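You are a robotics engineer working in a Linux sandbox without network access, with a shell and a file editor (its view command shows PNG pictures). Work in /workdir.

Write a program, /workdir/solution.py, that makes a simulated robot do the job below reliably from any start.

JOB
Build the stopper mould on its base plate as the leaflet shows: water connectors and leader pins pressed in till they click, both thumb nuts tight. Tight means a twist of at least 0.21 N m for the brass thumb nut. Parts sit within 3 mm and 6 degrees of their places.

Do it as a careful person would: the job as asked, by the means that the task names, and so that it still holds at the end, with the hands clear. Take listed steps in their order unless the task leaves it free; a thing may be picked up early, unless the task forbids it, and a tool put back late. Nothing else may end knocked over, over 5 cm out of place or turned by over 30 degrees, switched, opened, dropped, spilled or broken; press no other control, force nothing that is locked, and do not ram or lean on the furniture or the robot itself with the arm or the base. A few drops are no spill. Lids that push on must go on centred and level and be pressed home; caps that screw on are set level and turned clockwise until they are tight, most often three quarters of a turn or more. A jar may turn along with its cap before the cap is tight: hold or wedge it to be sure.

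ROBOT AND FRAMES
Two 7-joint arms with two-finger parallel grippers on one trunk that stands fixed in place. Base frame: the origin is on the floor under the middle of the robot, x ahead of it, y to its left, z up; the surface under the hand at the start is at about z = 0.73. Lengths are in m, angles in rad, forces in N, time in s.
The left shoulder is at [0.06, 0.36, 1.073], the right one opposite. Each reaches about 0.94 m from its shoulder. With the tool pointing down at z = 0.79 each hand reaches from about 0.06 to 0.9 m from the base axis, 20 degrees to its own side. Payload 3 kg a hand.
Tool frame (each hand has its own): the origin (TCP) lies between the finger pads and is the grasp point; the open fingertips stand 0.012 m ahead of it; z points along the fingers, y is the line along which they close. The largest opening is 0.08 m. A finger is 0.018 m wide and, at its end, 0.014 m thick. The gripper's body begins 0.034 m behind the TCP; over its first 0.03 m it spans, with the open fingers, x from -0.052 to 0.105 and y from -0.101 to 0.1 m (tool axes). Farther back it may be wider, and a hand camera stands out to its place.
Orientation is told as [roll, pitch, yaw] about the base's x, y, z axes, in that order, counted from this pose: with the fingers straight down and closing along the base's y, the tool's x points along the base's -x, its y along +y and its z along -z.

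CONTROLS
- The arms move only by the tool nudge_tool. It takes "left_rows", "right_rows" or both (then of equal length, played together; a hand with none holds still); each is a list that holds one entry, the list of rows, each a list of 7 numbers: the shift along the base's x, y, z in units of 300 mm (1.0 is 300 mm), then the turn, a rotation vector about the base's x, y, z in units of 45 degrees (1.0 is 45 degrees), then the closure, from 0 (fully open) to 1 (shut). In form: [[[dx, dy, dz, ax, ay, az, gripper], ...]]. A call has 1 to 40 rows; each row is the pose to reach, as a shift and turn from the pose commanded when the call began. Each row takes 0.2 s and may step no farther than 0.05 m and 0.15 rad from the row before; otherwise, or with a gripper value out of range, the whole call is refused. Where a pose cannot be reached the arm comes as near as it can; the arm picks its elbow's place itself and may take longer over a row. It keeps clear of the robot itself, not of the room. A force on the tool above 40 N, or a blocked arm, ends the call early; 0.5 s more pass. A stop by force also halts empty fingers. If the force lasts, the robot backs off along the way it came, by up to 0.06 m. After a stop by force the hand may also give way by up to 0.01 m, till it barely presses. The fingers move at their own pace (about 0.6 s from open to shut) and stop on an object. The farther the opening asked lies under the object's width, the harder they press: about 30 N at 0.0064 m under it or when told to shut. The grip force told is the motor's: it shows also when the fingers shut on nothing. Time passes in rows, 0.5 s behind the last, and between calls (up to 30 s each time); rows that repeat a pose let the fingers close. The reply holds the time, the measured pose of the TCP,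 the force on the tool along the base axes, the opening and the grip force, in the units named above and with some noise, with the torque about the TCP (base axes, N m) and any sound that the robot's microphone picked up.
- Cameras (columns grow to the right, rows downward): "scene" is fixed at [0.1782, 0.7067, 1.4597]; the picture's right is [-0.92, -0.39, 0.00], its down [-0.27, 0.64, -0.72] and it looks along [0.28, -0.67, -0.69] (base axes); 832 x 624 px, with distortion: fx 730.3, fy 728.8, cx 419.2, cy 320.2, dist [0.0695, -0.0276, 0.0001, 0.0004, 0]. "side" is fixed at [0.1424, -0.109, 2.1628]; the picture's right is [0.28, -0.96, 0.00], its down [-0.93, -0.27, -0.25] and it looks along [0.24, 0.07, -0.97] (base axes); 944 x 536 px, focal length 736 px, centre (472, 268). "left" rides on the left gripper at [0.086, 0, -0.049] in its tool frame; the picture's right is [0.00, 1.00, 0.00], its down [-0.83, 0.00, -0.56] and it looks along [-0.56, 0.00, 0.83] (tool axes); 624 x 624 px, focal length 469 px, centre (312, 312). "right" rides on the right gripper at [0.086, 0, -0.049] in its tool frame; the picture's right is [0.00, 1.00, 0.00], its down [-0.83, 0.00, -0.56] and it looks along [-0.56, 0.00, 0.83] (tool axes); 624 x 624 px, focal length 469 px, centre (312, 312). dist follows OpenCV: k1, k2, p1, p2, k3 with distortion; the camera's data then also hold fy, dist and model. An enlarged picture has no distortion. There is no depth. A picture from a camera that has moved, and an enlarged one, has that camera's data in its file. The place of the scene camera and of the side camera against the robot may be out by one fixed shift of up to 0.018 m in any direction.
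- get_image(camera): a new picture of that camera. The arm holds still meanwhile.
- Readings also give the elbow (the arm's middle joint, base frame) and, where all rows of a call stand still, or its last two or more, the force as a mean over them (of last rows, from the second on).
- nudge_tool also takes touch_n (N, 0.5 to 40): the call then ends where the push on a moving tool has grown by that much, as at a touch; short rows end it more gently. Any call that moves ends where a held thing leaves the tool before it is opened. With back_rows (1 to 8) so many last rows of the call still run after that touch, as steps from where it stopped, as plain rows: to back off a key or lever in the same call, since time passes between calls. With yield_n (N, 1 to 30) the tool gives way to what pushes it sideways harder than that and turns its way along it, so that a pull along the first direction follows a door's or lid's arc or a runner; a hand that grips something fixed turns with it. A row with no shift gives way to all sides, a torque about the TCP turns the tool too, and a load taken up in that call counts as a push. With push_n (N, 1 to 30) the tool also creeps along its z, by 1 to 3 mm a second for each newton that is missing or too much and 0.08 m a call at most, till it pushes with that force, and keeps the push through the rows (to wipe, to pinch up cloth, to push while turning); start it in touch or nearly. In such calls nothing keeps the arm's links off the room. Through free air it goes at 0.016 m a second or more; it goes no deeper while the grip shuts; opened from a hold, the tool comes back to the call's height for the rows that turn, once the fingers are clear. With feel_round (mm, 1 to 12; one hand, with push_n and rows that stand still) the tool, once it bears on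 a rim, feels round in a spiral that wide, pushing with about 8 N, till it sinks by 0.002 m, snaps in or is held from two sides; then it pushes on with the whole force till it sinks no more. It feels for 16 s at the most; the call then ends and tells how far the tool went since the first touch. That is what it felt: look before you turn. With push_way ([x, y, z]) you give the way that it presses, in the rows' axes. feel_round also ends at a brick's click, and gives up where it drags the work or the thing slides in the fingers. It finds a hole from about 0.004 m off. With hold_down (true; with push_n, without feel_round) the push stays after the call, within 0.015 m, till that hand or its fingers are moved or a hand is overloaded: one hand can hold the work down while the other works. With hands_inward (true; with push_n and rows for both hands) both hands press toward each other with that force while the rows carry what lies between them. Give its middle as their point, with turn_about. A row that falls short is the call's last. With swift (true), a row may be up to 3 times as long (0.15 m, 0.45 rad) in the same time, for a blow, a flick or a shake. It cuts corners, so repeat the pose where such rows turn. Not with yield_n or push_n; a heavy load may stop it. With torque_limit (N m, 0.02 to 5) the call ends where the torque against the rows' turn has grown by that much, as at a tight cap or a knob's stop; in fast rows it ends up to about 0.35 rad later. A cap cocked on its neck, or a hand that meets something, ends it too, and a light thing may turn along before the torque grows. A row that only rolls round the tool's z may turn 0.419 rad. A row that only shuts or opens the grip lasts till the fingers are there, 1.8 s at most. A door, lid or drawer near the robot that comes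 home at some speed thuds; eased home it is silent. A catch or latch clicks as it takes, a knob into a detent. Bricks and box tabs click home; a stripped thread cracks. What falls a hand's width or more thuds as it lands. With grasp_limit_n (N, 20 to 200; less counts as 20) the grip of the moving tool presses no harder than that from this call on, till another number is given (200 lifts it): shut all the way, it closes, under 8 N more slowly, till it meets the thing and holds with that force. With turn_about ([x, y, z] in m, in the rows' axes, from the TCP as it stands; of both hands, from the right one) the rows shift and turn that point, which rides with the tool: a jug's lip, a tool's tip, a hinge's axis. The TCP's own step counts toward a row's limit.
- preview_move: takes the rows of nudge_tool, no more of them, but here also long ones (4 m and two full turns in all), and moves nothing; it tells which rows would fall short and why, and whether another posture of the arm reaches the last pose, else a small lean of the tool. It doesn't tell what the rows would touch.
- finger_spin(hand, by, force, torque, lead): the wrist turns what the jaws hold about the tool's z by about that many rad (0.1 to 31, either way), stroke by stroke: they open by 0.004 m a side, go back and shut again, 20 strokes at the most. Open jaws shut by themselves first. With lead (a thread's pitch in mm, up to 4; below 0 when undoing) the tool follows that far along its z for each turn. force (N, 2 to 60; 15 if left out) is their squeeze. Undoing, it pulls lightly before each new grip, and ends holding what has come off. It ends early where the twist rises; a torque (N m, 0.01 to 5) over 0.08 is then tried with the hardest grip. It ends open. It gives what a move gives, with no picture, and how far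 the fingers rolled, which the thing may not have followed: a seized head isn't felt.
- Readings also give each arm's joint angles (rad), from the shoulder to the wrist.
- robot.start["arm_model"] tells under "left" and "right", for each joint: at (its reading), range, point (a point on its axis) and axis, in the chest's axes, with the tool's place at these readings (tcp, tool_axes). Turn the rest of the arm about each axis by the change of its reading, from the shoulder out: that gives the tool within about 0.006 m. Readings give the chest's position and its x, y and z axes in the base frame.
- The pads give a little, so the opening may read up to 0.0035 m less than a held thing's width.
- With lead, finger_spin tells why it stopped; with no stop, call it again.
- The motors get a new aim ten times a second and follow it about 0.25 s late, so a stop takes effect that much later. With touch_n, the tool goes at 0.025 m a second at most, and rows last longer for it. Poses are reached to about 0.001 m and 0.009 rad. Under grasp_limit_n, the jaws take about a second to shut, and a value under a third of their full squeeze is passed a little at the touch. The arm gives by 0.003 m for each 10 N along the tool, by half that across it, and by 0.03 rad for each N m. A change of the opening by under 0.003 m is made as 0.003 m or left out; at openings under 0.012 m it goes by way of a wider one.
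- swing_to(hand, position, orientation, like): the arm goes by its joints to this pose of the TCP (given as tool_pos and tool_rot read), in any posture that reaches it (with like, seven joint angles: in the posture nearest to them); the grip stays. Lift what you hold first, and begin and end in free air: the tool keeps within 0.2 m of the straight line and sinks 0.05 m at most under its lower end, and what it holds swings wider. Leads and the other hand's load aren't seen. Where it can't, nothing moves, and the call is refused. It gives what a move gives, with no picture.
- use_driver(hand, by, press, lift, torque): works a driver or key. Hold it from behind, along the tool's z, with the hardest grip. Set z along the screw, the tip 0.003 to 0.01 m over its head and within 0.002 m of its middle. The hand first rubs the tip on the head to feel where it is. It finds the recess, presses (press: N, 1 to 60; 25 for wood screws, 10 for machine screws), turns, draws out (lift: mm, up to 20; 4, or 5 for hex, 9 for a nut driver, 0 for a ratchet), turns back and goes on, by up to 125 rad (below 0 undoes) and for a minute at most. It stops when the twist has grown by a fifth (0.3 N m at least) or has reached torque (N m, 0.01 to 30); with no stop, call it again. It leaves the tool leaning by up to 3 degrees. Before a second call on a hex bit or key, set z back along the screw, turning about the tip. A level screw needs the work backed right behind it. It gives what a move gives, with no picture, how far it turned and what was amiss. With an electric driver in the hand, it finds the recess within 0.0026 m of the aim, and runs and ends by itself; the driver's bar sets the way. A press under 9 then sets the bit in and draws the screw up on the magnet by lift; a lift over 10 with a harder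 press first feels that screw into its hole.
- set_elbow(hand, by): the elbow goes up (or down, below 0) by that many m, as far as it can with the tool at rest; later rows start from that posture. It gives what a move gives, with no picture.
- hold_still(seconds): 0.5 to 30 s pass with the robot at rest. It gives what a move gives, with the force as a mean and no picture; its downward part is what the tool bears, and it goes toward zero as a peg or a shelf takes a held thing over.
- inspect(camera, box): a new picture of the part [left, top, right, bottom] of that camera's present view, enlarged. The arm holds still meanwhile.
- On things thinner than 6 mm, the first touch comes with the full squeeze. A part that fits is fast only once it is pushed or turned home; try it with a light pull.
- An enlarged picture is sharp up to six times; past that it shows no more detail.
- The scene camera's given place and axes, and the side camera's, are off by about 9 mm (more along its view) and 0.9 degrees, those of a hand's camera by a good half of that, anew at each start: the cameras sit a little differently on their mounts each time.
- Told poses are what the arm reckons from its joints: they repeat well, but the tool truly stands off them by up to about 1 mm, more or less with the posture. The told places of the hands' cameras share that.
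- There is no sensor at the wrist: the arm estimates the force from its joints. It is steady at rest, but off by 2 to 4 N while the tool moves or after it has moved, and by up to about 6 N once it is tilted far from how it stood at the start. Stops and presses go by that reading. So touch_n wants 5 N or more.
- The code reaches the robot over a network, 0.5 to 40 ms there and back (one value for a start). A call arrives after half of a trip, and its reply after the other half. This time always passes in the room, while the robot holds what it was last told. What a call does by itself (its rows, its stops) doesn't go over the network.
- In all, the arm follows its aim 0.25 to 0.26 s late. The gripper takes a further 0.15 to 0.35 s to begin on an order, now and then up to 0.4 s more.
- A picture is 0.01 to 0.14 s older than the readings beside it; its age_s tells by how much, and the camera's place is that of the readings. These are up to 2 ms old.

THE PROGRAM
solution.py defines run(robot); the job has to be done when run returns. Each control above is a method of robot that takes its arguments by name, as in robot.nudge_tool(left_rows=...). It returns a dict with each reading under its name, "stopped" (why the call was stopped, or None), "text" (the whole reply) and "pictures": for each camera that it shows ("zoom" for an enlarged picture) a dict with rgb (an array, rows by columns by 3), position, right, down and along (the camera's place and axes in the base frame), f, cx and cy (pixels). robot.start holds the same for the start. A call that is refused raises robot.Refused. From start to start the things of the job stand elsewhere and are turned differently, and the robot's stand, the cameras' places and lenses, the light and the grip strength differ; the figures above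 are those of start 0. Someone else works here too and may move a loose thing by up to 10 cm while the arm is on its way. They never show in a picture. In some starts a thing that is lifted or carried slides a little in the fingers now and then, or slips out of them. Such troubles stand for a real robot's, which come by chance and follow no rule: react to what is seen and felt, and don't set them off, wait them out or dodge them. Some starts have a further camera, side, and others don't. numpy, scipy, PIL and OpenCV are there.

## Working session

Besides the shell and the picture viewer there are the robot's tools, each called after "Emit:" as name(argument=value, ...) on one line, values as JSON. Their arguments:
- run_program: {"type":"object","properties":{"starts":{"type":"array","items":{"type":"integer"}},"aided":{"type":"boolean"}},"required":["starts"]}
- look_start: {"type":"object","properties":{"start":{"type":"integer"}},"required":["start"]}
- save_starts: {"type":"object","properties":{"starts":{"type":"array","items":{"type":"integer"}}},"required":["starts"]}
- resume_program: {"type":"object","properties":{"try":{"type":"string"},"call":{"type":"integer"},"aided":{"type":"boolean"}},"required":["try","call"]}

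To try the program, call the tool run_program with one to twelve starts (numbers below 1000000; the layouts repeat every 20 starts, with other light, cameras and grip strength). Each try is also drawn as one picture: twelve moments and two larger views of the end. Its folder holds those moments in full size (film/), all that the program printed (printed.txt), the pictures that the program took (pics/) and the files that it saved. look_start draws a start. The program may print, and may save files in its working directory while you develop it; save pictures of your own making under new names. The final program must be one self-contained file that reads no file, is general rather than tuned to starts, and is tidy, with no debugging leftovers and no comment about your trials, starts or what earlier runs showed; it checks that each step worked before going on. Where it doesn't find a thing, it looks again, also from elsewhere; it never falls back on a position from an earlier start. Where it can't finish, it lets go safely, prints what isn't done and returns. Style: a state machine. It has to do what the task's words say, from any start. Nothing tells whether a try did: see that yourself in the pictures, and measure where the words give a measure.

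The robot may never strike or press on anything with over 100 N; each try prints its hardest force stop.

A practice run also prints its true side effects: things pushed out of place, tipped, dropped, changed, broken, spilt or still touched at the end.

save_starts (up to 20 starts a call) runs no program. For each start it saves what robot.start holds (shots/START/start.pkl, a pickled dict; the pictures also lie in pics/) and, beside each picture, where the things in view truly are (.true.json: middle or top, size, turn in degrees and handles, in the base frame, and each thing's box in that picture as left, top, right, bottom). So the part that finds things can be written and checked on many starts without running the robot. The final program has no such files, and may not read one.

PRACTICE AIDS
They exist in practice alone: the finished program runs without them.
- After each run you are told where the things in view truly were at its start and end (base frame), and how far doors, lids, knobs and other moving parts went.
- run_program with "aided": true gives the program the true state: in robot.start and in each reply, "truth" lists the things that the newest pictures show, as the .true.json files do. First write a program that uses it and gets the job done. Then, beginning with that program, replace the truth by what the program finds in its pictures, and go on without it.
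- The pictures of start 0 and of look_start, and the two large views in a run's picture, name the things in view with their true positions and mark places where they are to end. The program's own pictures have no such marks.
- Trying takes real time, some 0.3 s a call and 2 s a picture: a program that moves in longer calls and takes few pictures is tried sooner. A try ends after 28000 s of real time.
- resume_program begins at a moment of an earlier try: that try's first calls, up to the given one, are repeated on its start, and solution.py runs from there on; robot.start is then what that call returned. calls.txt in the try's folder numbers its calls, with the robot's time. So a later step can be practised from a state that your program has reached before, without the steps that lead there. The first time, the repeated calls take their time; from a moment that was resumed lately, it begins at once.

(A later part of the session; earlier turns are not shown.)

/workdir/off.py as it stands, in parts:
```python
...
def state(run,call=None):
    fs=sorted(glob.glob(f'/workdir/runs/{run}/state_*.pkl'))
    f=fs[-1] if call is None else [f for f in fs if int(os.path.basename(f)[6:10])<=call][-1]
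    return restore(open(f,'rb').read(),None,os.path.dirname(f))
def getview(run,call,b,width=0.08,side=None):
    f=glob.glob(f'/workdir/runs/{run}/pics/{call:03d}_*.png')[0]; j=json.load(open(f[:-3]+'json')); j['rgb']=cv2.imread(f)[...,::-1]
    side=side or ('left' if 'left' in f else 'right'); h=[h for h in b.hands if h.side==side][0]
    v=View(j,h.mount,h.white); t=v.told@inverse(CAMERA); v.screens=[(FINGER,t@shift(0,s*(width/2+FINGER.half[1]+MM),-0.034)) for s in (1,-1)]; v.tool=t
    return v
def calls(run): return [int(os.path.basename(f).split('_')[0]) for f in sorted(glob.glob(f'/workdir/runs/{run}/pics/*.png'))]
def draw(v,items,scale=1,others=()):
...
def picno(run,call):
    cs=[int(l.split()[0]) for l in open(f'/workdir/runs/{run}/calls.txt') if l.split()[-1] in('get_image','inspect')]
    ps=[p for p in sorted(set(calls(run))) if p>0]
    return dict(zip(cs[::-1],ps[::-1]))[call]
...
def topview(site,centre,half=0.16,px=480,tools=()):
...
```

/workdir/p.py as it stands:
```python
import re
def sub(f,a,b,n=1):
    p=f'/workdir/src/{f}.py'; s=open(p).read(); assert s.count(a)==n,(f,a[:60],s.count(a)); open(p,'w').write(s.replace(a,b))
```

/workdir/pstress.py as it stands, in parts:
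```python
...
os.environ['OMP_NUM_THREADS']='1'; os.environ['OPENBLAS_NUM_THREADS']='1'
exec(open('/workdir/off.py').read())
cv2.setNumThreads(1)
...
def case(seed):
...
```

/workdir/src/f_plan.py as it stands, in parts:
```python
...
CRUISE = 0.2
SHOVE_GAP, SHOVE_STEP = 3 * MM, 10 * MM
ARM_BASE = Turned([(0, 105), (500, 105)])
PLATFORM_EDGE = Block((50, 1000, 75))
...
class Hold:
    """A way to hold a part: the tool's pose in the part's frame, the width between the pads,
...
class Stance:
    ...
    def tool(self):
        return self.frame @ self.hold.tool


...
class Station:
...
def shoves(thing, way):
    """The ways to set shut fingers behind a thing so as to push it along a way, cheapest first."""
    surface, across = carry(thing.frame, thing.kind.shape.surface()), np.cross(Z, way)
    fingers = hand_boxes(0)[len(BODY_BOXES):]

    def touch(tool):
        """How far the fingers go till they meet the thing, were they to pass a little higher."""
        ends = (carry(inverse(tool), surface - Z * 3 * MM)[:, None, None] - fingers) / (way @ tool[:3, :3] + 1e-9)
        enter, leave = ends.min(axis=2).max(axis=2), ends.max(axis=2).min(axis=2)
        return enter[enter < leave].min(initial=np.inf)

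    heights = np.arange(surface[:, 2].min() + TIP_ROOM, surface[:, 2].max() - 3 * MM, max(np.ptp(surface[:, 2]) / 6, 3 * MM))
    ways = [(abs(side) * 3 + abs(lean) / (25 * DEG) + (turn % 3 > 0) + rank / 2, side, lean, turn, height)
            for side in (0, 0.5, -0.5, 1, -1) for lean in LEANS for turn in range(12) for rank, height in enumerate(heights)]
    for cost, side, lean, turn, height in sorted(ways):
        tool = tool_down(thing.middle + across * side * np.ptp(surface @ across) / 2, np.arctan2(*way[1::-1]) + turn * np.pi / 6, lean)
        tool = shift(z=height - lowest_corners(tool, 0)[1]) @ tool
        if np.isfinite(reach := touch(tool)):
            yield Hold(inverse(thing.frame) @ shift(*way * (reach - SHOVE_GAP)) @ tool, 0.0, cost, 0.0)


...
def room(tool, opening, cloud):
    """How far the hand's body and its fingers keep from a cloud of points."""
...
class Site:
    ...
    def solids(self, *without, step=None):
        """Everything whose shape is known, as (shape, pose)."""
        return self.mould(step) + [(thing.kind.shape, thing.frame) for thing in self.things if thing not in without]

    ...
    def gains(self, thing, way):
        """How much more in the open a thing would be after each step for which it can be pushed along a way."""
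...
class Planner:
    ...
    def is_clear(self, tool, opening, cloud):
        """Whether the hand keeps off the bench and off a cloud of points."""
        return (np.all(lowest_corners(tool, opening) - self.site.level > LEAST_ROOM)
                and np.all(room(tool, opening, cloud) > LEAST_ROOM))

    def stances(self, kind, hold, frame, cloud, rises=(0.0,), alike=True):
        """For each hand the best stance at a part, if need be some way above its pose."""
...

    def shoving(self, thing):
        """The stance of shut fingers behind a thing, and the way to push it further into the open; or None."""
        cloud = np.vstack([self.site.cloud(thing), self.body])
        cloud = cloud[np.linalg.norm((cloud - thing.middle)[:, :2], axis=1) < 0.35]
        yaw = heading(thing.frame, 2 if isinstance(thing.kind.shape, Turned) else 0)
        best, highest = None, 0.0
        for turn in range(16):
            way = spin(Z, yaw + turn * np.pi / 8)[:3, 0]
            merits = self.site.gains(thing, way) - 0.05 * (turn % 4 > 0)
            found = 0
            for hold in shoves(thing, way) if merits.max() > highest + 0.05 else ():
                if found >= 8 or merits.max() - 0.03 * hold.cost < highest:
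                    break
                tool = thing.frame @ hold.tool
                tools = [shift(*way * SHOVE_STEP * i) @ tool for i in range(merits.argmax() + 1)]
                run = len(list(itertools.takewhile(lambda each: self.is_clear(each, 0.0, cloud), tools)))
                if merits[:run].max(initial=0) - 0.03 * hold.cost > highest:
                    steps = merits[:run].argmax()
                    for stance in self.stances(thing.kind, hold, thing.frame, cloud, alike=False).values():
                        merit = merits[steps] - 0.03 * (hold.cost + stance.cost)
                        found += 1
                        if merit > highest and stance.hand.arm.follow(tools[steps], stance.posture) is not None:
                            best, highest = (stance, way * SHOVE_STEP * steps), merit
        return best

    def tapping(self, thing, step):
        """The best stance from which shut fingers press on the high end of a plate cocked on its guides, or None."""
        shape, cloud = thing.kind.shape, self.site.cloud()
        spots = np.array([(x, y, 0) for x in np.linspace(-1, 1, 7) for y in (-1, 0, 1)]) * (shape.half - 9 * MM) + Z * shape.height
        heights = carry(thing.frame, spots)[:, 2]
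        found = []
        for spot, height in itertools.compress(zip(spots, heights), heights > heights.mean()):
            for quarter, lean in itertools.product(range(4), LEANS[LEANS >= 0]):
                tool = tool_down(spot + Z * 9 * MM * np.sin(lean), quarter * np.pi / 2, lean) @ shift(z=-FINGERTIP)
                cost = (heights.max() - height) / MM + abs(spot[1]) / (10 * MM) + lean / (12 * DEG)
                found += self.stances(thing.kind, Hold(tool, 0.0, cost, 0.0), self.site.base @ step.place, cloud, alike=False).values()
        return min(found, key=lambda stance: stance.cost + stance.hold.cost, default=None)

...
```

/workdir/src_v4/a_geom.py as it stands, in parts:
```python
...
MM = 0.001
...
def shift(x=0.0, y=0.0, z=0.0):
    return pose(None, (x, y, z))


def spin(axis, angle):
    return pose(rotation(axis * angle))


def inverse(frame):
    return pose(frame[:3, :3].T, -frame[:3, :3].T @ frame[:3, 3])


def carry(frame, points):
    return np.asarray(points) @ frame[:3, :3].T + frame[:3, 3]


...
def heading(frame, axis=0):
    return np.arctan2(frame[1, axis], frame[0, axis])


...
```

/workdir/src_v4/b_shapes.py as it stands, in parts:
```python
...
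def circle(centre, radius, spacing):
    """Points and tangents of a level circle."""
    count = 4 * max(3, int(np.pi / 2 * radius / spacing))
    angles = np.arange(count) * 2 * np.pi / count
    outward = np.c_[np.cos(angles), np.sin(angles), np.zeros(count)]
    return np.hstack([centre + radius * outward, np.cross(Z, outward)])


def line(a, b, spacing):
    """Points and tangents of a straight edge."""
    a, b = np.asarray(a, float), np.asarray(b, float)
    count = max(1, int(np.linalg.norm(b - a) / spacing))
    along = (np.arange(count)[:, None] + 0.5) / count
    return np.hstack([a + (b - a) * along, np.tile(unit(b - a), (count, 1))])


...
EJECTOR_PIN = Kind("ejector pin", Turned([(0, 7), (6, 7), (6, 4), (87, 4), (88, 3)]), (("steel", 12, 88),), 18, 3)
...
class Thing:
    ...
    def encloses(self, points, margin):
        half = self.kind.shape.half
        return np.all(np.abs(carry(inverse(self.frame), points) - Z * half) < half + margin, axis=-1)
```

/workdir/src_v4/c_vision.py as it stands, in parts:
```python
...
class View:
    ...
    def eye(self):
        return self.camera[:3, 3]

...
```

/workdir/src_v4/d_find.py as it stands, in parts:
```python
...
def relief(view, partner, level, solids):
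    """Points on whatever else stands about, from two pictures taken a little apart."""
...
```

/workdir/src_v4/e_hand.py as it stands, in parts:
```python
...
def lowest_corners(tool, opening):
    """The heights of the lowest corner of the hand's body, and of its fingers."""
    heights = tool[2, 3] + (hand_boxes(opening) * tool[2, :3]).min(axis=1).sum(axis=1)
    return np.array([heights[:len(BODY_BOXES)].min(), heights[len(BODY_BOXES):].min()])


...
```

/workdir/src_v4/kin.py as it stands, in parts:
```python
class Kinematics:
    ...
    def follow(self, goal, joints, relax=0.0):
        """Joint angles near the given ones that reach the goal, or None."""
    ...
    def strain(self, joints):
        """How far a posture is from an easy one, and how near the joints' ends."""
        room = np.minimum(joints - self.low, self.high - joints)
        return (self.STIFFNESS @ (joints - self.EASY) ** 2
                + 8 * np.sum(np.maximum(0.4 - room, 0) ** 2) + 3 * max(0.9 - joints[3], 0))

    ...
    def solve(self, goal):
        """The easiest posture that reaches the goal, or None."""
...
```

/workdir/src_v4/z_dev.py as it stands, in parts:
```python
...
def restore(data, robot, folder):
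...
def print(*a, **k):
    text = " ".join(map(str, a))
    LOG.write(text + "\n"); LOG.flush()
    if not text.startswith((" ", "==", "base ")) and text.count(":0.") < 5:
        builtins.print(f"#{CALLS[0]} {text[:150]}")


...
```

View /workdir/v/m1.png

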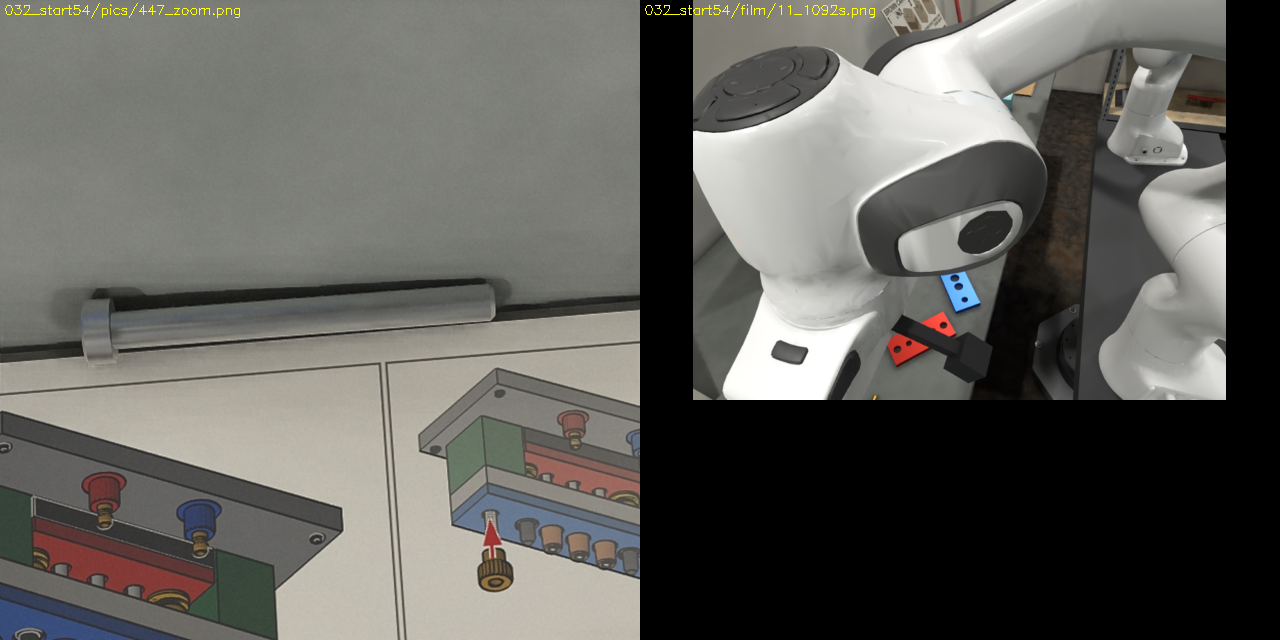

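```bash
cd /workdir && cat > /tmp/t.py <<'EOF'
exec(open('/workdir/off.py').read())
import matplotlib; matplotlib.use('Agg'); import matplotlib.pyplot as plt
run='032_start54'; b=state(run,402); b0=state(run,70)
L=[l.split() for l in open(f'runs/{run}/calls.txt')]
cs=[int(l[0]) for l in L if l[-1]=='get_image'][:32]; print(cs)
fs=sorted(glob.glob(f'runs/{run}/pics/*.png')); 
ps=[p for p in sorted(set(calls(run))) if p>0]
vs=[]
for p in ps[:34]:
    f=glob.glob(f'runs/{run}/pics/{p:03d}_*.png')[0]
    if 'zoom' in f: continue
    v=getview(run,p,b)
    if abs(v.eye[2]-b.site.level-0.36)<0.01: vs.append(v)
print(len(vs))
fig,ax=plt.subplots(1,2,figsize=(14,7))
for i in range(0,len(vs)-1,2):
    P=relief(vs[i],vs[i+1],b.site.level,b0.site.solids())
    P=P[(np.abs(P[:,1]-0.082)<0.04)&(P[:,0]>0.7)]
    print(i,vs[i].eye,len(P))
    if len(P): ax[0].plot(P[:,0]*1e3+0.07e3*(P[:,1]-0.082),(P[:,2]-b.site.level)*1e3,'.',ms=2,label=str(i))
ax[0].legend(); ax[0].set_aspect('equal'); ax[0].plot([766],[5],'ko'); ax[0].grid(); ax[0].set_xlim(740,920); ax[0].set_ylim(0,200)
ax[1].imshow(vs[0].rgb)
plt.savefig('v/m1.png',dpi=80)
EOF
python3 /tmp/t.py
```

```text
Traceback (most recent call last):
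  File "/tmp/t.py", line 2, in <module>
    import matplotlib; matplotlib.use('Agg'); import matplotlib.pyplot as plt
    ^^^^^^^^^^^^^^^^^
ModuleNotFoundError: No module named 'matplotlib'
```

```bash
cd /workdir && cat > /tmp/t.py <<'EOF'
exec(open('/workdir/off.py').read())
run='032_start54'; b=state(run,402); b0=state(run,70)
ps=[p for p in sorted(set(calls(run))) if p>0]
vs=[]
for p in ps[:34]:
    f=glob.glob(f'runs/{run}/pics/{p:03d}_*.png')[0]
    if 'zoom' in f: continue
    v=getview(run,p,b)
    if abs(v.eye[2]-b.site.level-0.36)<0.01: vs.append(v)
print(len(vs))
im=np.full((800,800,3),255,np.uint8); cols=[(255,0,0),(0,160,0),(0,0,255),(200,0,200),(0,180,180),(0,0,0),(120,120,0),(90,90,90)]
for k in range(0,200,20): cv2.line(im,(k*4,0),(k*4,800),(220,220,220)); cv2.line(im,(0,799-k*4),(800,799-k*4),(220,220,220))
for i in range(0,len(vs)-1,2):
    P=relief(vs[i],vs[i+1],b.site.level,b0.site.solids())
    P=P[(np.abs(P[:,1]-0.082)<0.04)&(P[:,0]>0.7)]
    print(i,vs[i].eye,len(P),cols[i//2])
    for x,z in zip(P[:,0]*1e3+70*(P[:,1]-0.082),(P[:,2]-b.site.level)*1e3): cv2.circle(im,(int((x-746)*4),int(799-z*4)),1,cols[i//2],-1)
cv2.circle(im,(80,799-20),20,(0,0,0),2)
cv2.imwrite('v/m1.png',im)
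EOF
python3 /tmp/t.py
```

```text
12
0 [ 0.62 -0.11  1.09] 949 (255, 0, 0)
2 [ 0.62 -0.37  1.09] 0 (0, 160, 0)
4 [ 0.42 -0.37  1.09] 0 (0, 0, 255)
6 [ 0.42 -0.11  1.09] 0 (200, 0, 200)
8 [0.61 0.13 1.1 ] 6226 (0, 180, 180)
10 [0.61 0.39 1.1 ] 0 (0, 0, 0)
```

View /workdir/v/m1.png

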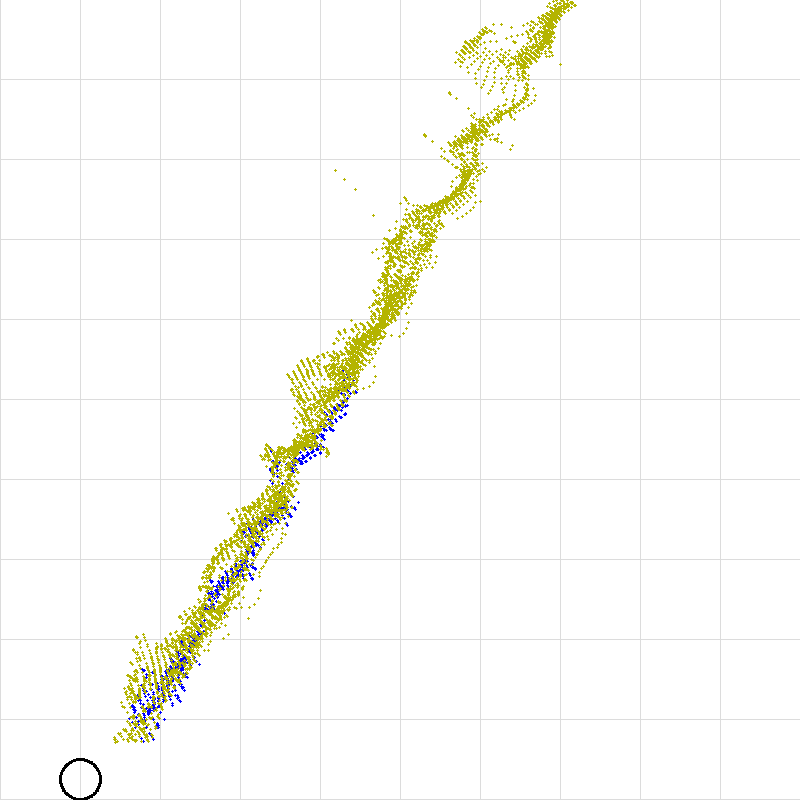

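```bash
cd /workdir && cat > /tmp/pt.py <<'EOF'
exec(open('p.py').read())
s=open('src/f_plan.py').read()
a=s.index('    def shoving(self, thing):'); b=s.index('    def tapping(self')
s=s[:a]+'''    def shoving(self, thing):
        """The stance of shut fingers behind a thing, and the way to push it further into the open; or None.

        The clutter is mapped on the safe side, so next to the thing the fingers may feel their way into some of it."""
        site = self.site
        yaw = heading(thing.frame, 2 if isinstance(thing.kind.shape, Turned) else 0)
        best, highest = None, 0.0
        for give, turn in itertools.product(np.arange(4) * 6 * MM, range(16)):
            way = spin(Z, yaw + turn * np.pi / 8)[:3, 0]
            merits = site.gains(thing, way) - 0.05 * (turn % 4 > 0) - give / (50 * MM)
            cloud = np.vstack([site.cloud(thing), self.body])
            cloud[np.flatnonzero(thing.encloses(site.clutter, 0.06))] -= way * give
            cloud = cloud[np.linalg.norm((cloud - thing.middle)[:, :2], axis=1) < 0.35]
            for merit, stance, distance in itertools.islice(self.runs(thing, way, merits - highest, cloud), 8):
                if merit > 0:
                    best, highest = (stance, way * distance), highest + merit
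        return best

    def runs(self, thing, way, merits, cloud):
        pass

'''+s[b:]
a=s.index('    def shoving(self, thing):'); b=s.index('    def tapping(self')
s=s[:a]+'''    def shoving(self, thing):
        """The stance of shut fingers behind a thing, and the way to push it further into the open; or None.

        Clutter is mapped on the safe side, so next to the thing the fingers may feel their way into some of it."""
        site, best, highest = self.site, None, 0.0
        yaw = heading(thing.frame, 2 if isinstance(thing.kind.shape, Turned) else 0)
        cloud = np.vstack([site.cloud(thing), self.body])
        giving = np.zeros((len(cloud), 1))
        giving[:len(site.clutter), 0] = thing.encloses(site.clutter, 0.06)
        near = np.linalg.norm((cloud - thing.middle)[:, :2], axis=1) < 0.35
        for give, turn in itertools.product(np.arange(4 if giving.any() else 1) * 6 * MM, range(16)):
            way = spin(Z, yaw + turn * np.pi / 8)[:3, 0]
            merits = site.gains(thing, way) - 0.05 * (turn % 4 > 0) - give / (50 * MM)
            options = self.pushes(thing, way, merits, (cloud - giving * way * give)[near], highest)
            for merit, stance, distance in itertools.islice(options, 8):
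                if merit > highest:
                    best, highest = (stance, way * (distance + SHOVE_GAP)), merit
        return best

    def pushes(self, thing, way, merits, cloud, least):
        """Clear runs for pushing a thing along a way, as (merit, stance, distance). Each step has its merit."""
        for hold in shoves(thing, way) if merits.max() > least else ():
            worths = merits - SHOVE_COST * hold.cost
            if worths.max() < least:
                break
            tools = [shift(*way * SHOVE_STEP * i) @ thing.frame @ hold.tool for i in range(worths.argmax() + 1)]
            worths = worths[:len(list(itertools.takewhile(lambda tool: self.is_clear(tool, 0.0, cloud), tools)))]
            if worths.max(initial=0) > least:
                for stance in self.stances(thing.kind, hold, thing.frame, cloud, alike=False).values():
                    if stance.hand.arm.follow(tools[worths.argmax()], stance.posture) is not None:
                        yield worths.max() - SHOVE_COST * stance.cost, stance, worths.argmax() * SHOVE_STEP

'''+s[b:]
open('src/f_plan.py','w').write(s)
sub('f_plan','SHOVE_GAP, SHOVE_STEP = 3 * MM, 10 * MM\n','SHOVE_GAP, SHOVE_STEP, SHOVE_COST = 3 * MM, 10 * MM, 0.02\n')
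EOF
python3 /tmp/pt.py && cat > /tmp/t.py <<'EOF'
exec(open('/workdir/off.py').read())
for run,call,kind in (('032_start54',402,EJECTOR_PIN),):
    f=sorted(glob.glob(f'/workdir/runs/{run}/state_{call:04d}_choose.pkl'))[0]
    b=restore(open(f,'rb').read(),None,os.path.dirname(f)); t=[t for t in b.site.things if t.kind is kind][0]
    t0=time.time(); r=b.planner.shoving(t); print('shove',time.time()-t0)
    if r:
        s,way=r; print(s.hand.side,s.hold.cost,s.cost,way*1e3,'tool',(s.tool[:3,3]-t.middle)*1e3,s.tool[:3,2],'middle',t.middle*1e3,(lowest_corners(s.tool,0)-b.site.level)*1e3)
        cv2.imwrite(f'/workdir/v/ps_{call}.png',topview(b.site,t.middle,0.16,640,[(s.tool,0)]))
EOF
python3 /tmp/t.py & timeout 560 python3 pstress.py 52,53,85,104,131,160,163,201; wait; cat stress.py
```

```text
52 start50 step 12 lp lying free/hit at [146. 156.] shove 19s
53 start47 step 0 bc lying free/rolled at [ 188. -208.] NONE 21s
shove 76.83047485351562
left 4.1 4.416810558872737 [-65.3  -32.64   0.  ] tool [  5.08 -21.24  17.03] [ 0.26 -0.02 -0.97] middle [765.86  82.54 734.83] [40.45  8.7 ]
85 start46 step 0 bc lying free/hit at [190.  47.] shove 53s
104 start46 step 16 cc lying free/hit at [55. 27.] shove 76s
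131 start62 step 12 lp lying free/hit at [54. -2.] NONE(clear cc) 69s
160 start51 step 11 scp upright lean23+11 at [ 48. 136.] plan 1s
163 start62 step 15 cc lying free/hit at [180. -30.] shove 49s
201 start57 step 19 tn lying free/hit at [59. 34.] shove 16s


_take, _dropped = Builder.take, set()
def take(self):
    nxt = _take(self)
    key = len(self.site.built)
    rng = np.random.default_rng([key, int(abs(self.site.base[0, 3]) * 1e7) % 10007])
    if nxt != self.choose and key not in _dropped and rng.random() < DROP:
        _dropped.add(key)
        hand = self.carrier
        h = rng.choice([0.0, 0.05, 0.1, 0.15, 0.16])
        way = unit((self.site.base[:3, 3] - hand.aim[:3, 3]) * [1, 1, 0]) * rng.uniform(0, 0.06) * (h > 0.12)
        if h:
            hand.move(shift(z=h) @ hand.aim)
            hand.move(shift(*way) @ hand.aim)
        hand.grip(hand.width + 0.012)
        raise Trouble(f"DROP {self.thing.kind.name} from {h + 0.03:.2f} at {hand.tool[:2, 3] * 1e3}")
    return nxt
Builder.take = take
DROP = 0.5
```

```bash
cd /workdir && cat > /tmp/pt.py <<'EOF'
exec(open('p.py').read())
sub('f_plan','''        """How far the fingers go till they meet the thing, were they to pass a little higher."""
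        ends = (carry(inverse(tool), surface - Z * 3 * MM)[:, None, None] - fingers) / (way @ tool[:3, :3] + 1e-9)
''','''        """How far the fingers go till they meet the thing."""
        ends = (carry(inverse(tool), surface)[:, None, None] - fingers) / (way @ tool[:3, :3] + 1e-9)
''')
sub('f_plan','''        if np.isfinite(reach := touch(tool)):
            yield Hold(inverse(thing.frame) @ shift(*way * (reach - SHOVE_GAP)) @ tool, 0.0, cost, 0.0)
''','''        reach, overhangs = touch(tool), tool[:3, 2] @ way < -0.4
        if touch(shift(z=3 * MM) @ tool) < reach + 6 * MM:
            yield Hold(inverse(thing.frame) @ shift(*way * (reach - SHOVE_GAP * (not overhangs))) @ tool, 0.0, cost, 0.0)
''')
EOF
python3 /tmp/pt.py; python3 /tmp/t.py & cat > /tmp/t2.py <<'EOF'
import sys; sys.argv=['x']; __name__='m'
exec(open('/workdir/pstress.py').read())
np.set_printoptions(precision=2,suppress=True,linewidth=170)
b,t,_=case(131); site=b.site; cloud=site.cloud(t); P=b.planner
yaw=heading(t.frame,2)
for turn in range(16):
    way = spin(Z, yaw + turn * np.pi / 8)[:3, 0]; g=site.gains(t,way)
    if g.max()>0.05:
        hs=[h for h in shoves(t,way)]; ok=[h for h in hs if P.is_clear(t.frame@h.tool,0,cloud)]
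        print(turn,way,g.max(),g.argmax(),len(hs),len(ok))
        for h in ok[:3]:
            T=t.frame@h.tool; print('    ',h.cost,T[:3,2],T[:3,0],(T[:3,3]-t.middle)*1e3,[ (q is not None and (round(hd.arm.strain(q),1),round(hd.arm.room(q,cloud)*1e3))) for hd in b.hands for q in [hd.arm.solve(T)]])
EOF
python3 /tmp/t2.py; wait
```

```text
0 [ 0.11 -0.99  0.  ] 0.0933990072741846 14 1123 0
1 [ 0.48 -0.88  0.  ] 0.4329341684925028 14 1143 0
2 [ 0.78 -0.63  0.  ] 0.27363615159884347 5 1260 0
3 [ 0.96 -0.28  0.  ] 0.3493721062805038 5 1315 0
4 [0.99 0.11 0.  ] 0.42798437518605675 6 1345 0
5 [0.88 0.48 0.  ] 0.40650865474079895 7 1313 0
6 [0.63 0.78 0.  ] 0.382179248161642 9 1258 0
7 [0.28 0.96 0.  ] 0.3276941267934635 16 1117 0
shove 75.76016688346863
```

```bash
cd /workdir && cat > /tmp/t2.py <<'EOF'
import sys; arg=sys.argv[1]; sys.argv=['x']; __name__='m'
exec(open('/workdir/pstress.py').read())
np.set_printoptions(precision=2,suppress=True,linewidth=170)
if arg=='54':
    f='/workdir/runs/032_start54/state_0402_choose.pkl'; b=restore(open(f,'rb').read(),None,os.path.dirname(f)); t=[t for t in b.site.things if t.kind is EJECTOR_PIN][0]
else: b,t,_=case(int(arg))
site=b.site; P=b.planner
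yaw=heading(t.frame,2)
for turn in range(16):
    way = spin(Z, yaw + turn * np.pi / 8)[:3, 0]; g=site.gains(t,way)
    cloud=site.cloud(t); cloud[np.flatnonzero(t.encloses(site.clutter,0.06))]-=way*0.012
    if g.max()>0.3:
        res=[(h.cost,np.array(room(T,0,cloud))*1e3,(lowest_corners(T,0)-site.level)*1e3,T[:3,2],T[:3,0],(T[:3,3]-t.middle)*1e3,T) for h in shoves(t,way) for T in [t.frame@h.tool]]
        res=[r for r in res if r[2][0]>3]
        print(turn,way,round(g.max(),2),g.argmax(),len(res),'body ok',sum(r[1][0]>3 for r in res),'fingers ok',sum(r[1][1]>.5 for r in res))
        for r in sorted(res,key=lambda r:-min(r[1][0]/3,r[1][1]/.5)-0.01*r[1][0])[:2]: print('    ',round(r[0],1),*r[1:6],[ (q is not None and (round(hd.arm.strain(q),1),round(hd.arm.room(q,cloud)*1e3))) for hd in b.hands for q in [hd.arm.solve(r[6])]])
EOF
python3 /tmp/t2.py 54 > /tmp/o1 & python3 /tmp/t2.py 131 > /tmp/o2; wait; cat /tmp/o1 /tmp/o2 | sed 's/np.float64//g'
```

```text
2 [-0.76  0.66  0.  ] 0.33 5 749 body ok 12 fingers ok 19
     6.8 [12.52  2.26] [19.31  8.7 ] [ 0.69 -0.13 -0.71] [ 0.69 -0.13  0.71] [  7.55 -52.39  17.96] [((0.8), -38), ((0.7), -17)]
     6.2 [5.97 1.42] [9.03 8.7 ] [ 0.49 -0.09 -0.87] [-0.85  0.16 -0.5 ] [  9.96 -54.48  18.  ] [((0.4), -21), ((0.6), -16)]
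3 [-0.95  0.32  0.  ] 0.49 6 756 body ok 17 fingers ok 35
     4.7 [15.92  3.73] [9.03 8.7 ] [ 0.49  0.1  -0.87] [-0.85 -0.17 -0.5 ] [  9.15 -25.47  18.  ] [((0.6), -13), ((0.5), -21)]
     5.3 [13.14  5.51] [19.31  8.7 ] [ 0.69  0.14 -0.71] [0.69 0.14 0.71] [  6.   -24.42  17.96] [((0.8), -14), ((0.8), -29)]
4 [-1.   -0.07  0.  ] 0.71 9 719 body ok 10 fingers ok 58
     5.2 [15.04  3.83] [9.03 8.7 ] [ 0.5   0.04 -0.87] [-0.86 -0.06 -0.5 ] [ 12.08 -43.41  18.  ] [((0.5), -18), ((0.5), -21)]
     4.7 [12.8   3.47] [6.03 5.7 ] [ 0.5   0.04 -0.87] [-0.86 -0.06 -0.5 ] [ 13.8  -43.29  15.  ] [((0.5), -20), ((0.5), -23)]
5 [-0.89 -0.45  0.  ] 0.75 9 689 body ok 14 fingers ok 43
     6.2 [12.59  2.52] [9.03 8.7 ] [ 0.5  -0.03 -0.87] [-0.86  0.05 -0.5 ] [ 12.18 -41.47  18.  ] [((0.5), -20), ((0.5), -18)]
     6.8 [12.03  5.24] [19.31  8.7 ] [ 0.71 -0.04 -0.71] [ 0.71 -0.04  0.71] [  9.29 -42.91  17.96] [((0.9), -41), ((0.7), -25)]
6 [-0.66 -0.76  0.  ] 0.73 13 620 body ok 9 fingers ok 21
     4.8 [10.48  4.36] [16.31  5.7 ] [ 0.67  0.23 -0.71] [0.67 0.23 0.71] [  7.98 -17.22  14.96] [((0.7), -28), ((0.7), -42)]
     5.3 [9.71 0.34] [19.31  8.7 ] [ 0.69 -0.13 -0.71] [ 0.69 -0.13  0.71] [  8.16 -17.01  17.96] [((0.9), -45), ((0.6), -46)]
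7 [-0.32 -0.95  0.  ] 0.56 16 385 body ok 8 fingers ok 13
     4.8 [13.68  2.01] [16.31  5.7 ] [ 0.69  0.14 -0.71] [0.69 0.14 0.71] [  7.23 -12.64  14.96] [((0.9), -4), ((0.8), -23)]
     5.3 [14.06  1.51] [19.31  8.7 ] [ 0.69  0.14 -0.71] [0.69 0.14 0.71] [  5.78 -17.    17.96] [((0.9), -7), ((0.8), -28)]
1 [ 0.48 -0.88  0.  ] 0.43 14 1143 body ok 3 fingers ok 0
     3.7 [4.57 0.  ] [12.03 11.7 ] [-0.5   0.01 -0.87] [ 0.87 -0.02 -0.5 ] [-10.81  19.88  18.59] [((0.3), 133), ((0.4), 138)]
     5.2 [4.41 0.  ] [12.03 11.7 ] [-0.5   0.01 -0.87] [ 0.87 -0.02 -0.5 ] [-11.13   7.49  18.59] [((0.3), 130), ((0.3), 140)]
3 [ 0.96 -0.28  0.  ] 0.35 5 1315 body ok 7 fingers ok 0
     6.8 [7.69 0.  ] [19.31  8.7 ] [-0.69 -0.17 -0.71] [-0.69 -0.17  0.71] [ -3.13 -20.58  15.55] [((0.8), 75), False]
     5.8 [6.94 0.  ] [22.31 11.7 ] [-0.69 -0.17 -0.71] [-0.69 -0.17  0.71] [-3.4  -9.75 18.55] [((0.5), 79), False]
4 [0.99 0.11 0.  ] 0.43 6 1345 body ok 19 fingers ok 0
     5.3 [10.07  0.  ] [16.31  5.7 ] [-0.7  -0.07 -0.71] [-0.7  -0.07  0.71] [ -7.16 -21.37  12.55] [False, False]
     5.8 [9.73 0.  ] [19.31  8.7 ] [-0.7  -0.07 -0.71] [-0.7  -0.07  0.71] [ -3.54 -20.99  15.55] [False, False]
5 [0.88 0.48 0.  ] 0.41 7 1313 body ok 20 fingers ok 0
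     3.8 [15.27  0.  ] [19.31  8.7 ] [-0.71  0.02 -0.71] [-0.71  0.02  0.71] [-10.28  -5.59  15.55] [False, ((1.8), 82)]
     4.3 [14.73  0.  ] [22.31 11.7 ] [-0.71  0.02 -0.71] [-0.71  0.02  0.71] [-6.52 -3.54 18.55] [False, False]
6 [0.63 0.78 0.  ] 0.38 9 1258 body ok 3 fingers ok 0
     4.3 [9.89 0.  ] [22.31 11.7 ] [-0.7   0.11 -0.71] [-0.7   0.11  0.71] [ -9.92 -12.27  18.55] [False, ((0.5), 94)]
     3.3 [4.57 0.  ] [16.31  5.7 ] [-0.7   0.11 -0.71] [-0.7   0.11  0.71] [-16.63 -20.56  12.55] [False, ((0.4), 86)]
7 [0.28 0.96 0.  ] 0.33 16 1117 body ok 7 fingers ok 0
     5.8 [9.48 0.  ] [22.31 11.7 ] [-0.69 -0.17 -0.71] [-0.69 -0.17  0.71] [ -0.66 -24.1   18.55] [((1.0), 73), False]
     6.8 [9.03 0.  ] [19.31  8.7 ] [-0.69 -0.17 -0.71] [-0.69 -0.17  0.71] [  1.73 -37.87  15.55] [False, False]
```

```bash
cd /workdir && ls && wc -l src/*.py
```

```text
__pycache__
an1.py
bench.py
build.py
cal.npy
cal1.py
cal2.npy
cal2.py
dbg.py
dev.py
dev_0000_check.jpg
devcal.py
dump.py
dump.txt
ex1.py
ex2.py
ex3.py
ex4.py
ex5.py
exams.py
fixup.py
flow.sh
lg.sh
log.txt
mont.py
nutx.py
off.py
p.py
pics
pstress.py
rect.py
runs
shots
slips.py
solution.py
src
src_v1
src_v2
src_v3
src_v4
start0
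stress.py
stress_pins.py
t.py
t1.py
tf.sh
tfind.py
tmap.py
tplan.py
tplan2.py
v
verify.sh
vlib.py
xlib.py
    82 src/a_geom.py
   336 src/b_shapes.py
   328 src/c_vision.py
   317 src/d_find.py
   161 src/e_hand.py
   558 src/f_plan.py
   546 src/g_build.py
    80 src/kin.py
   125 src/z_dev.py
  2533 total
```

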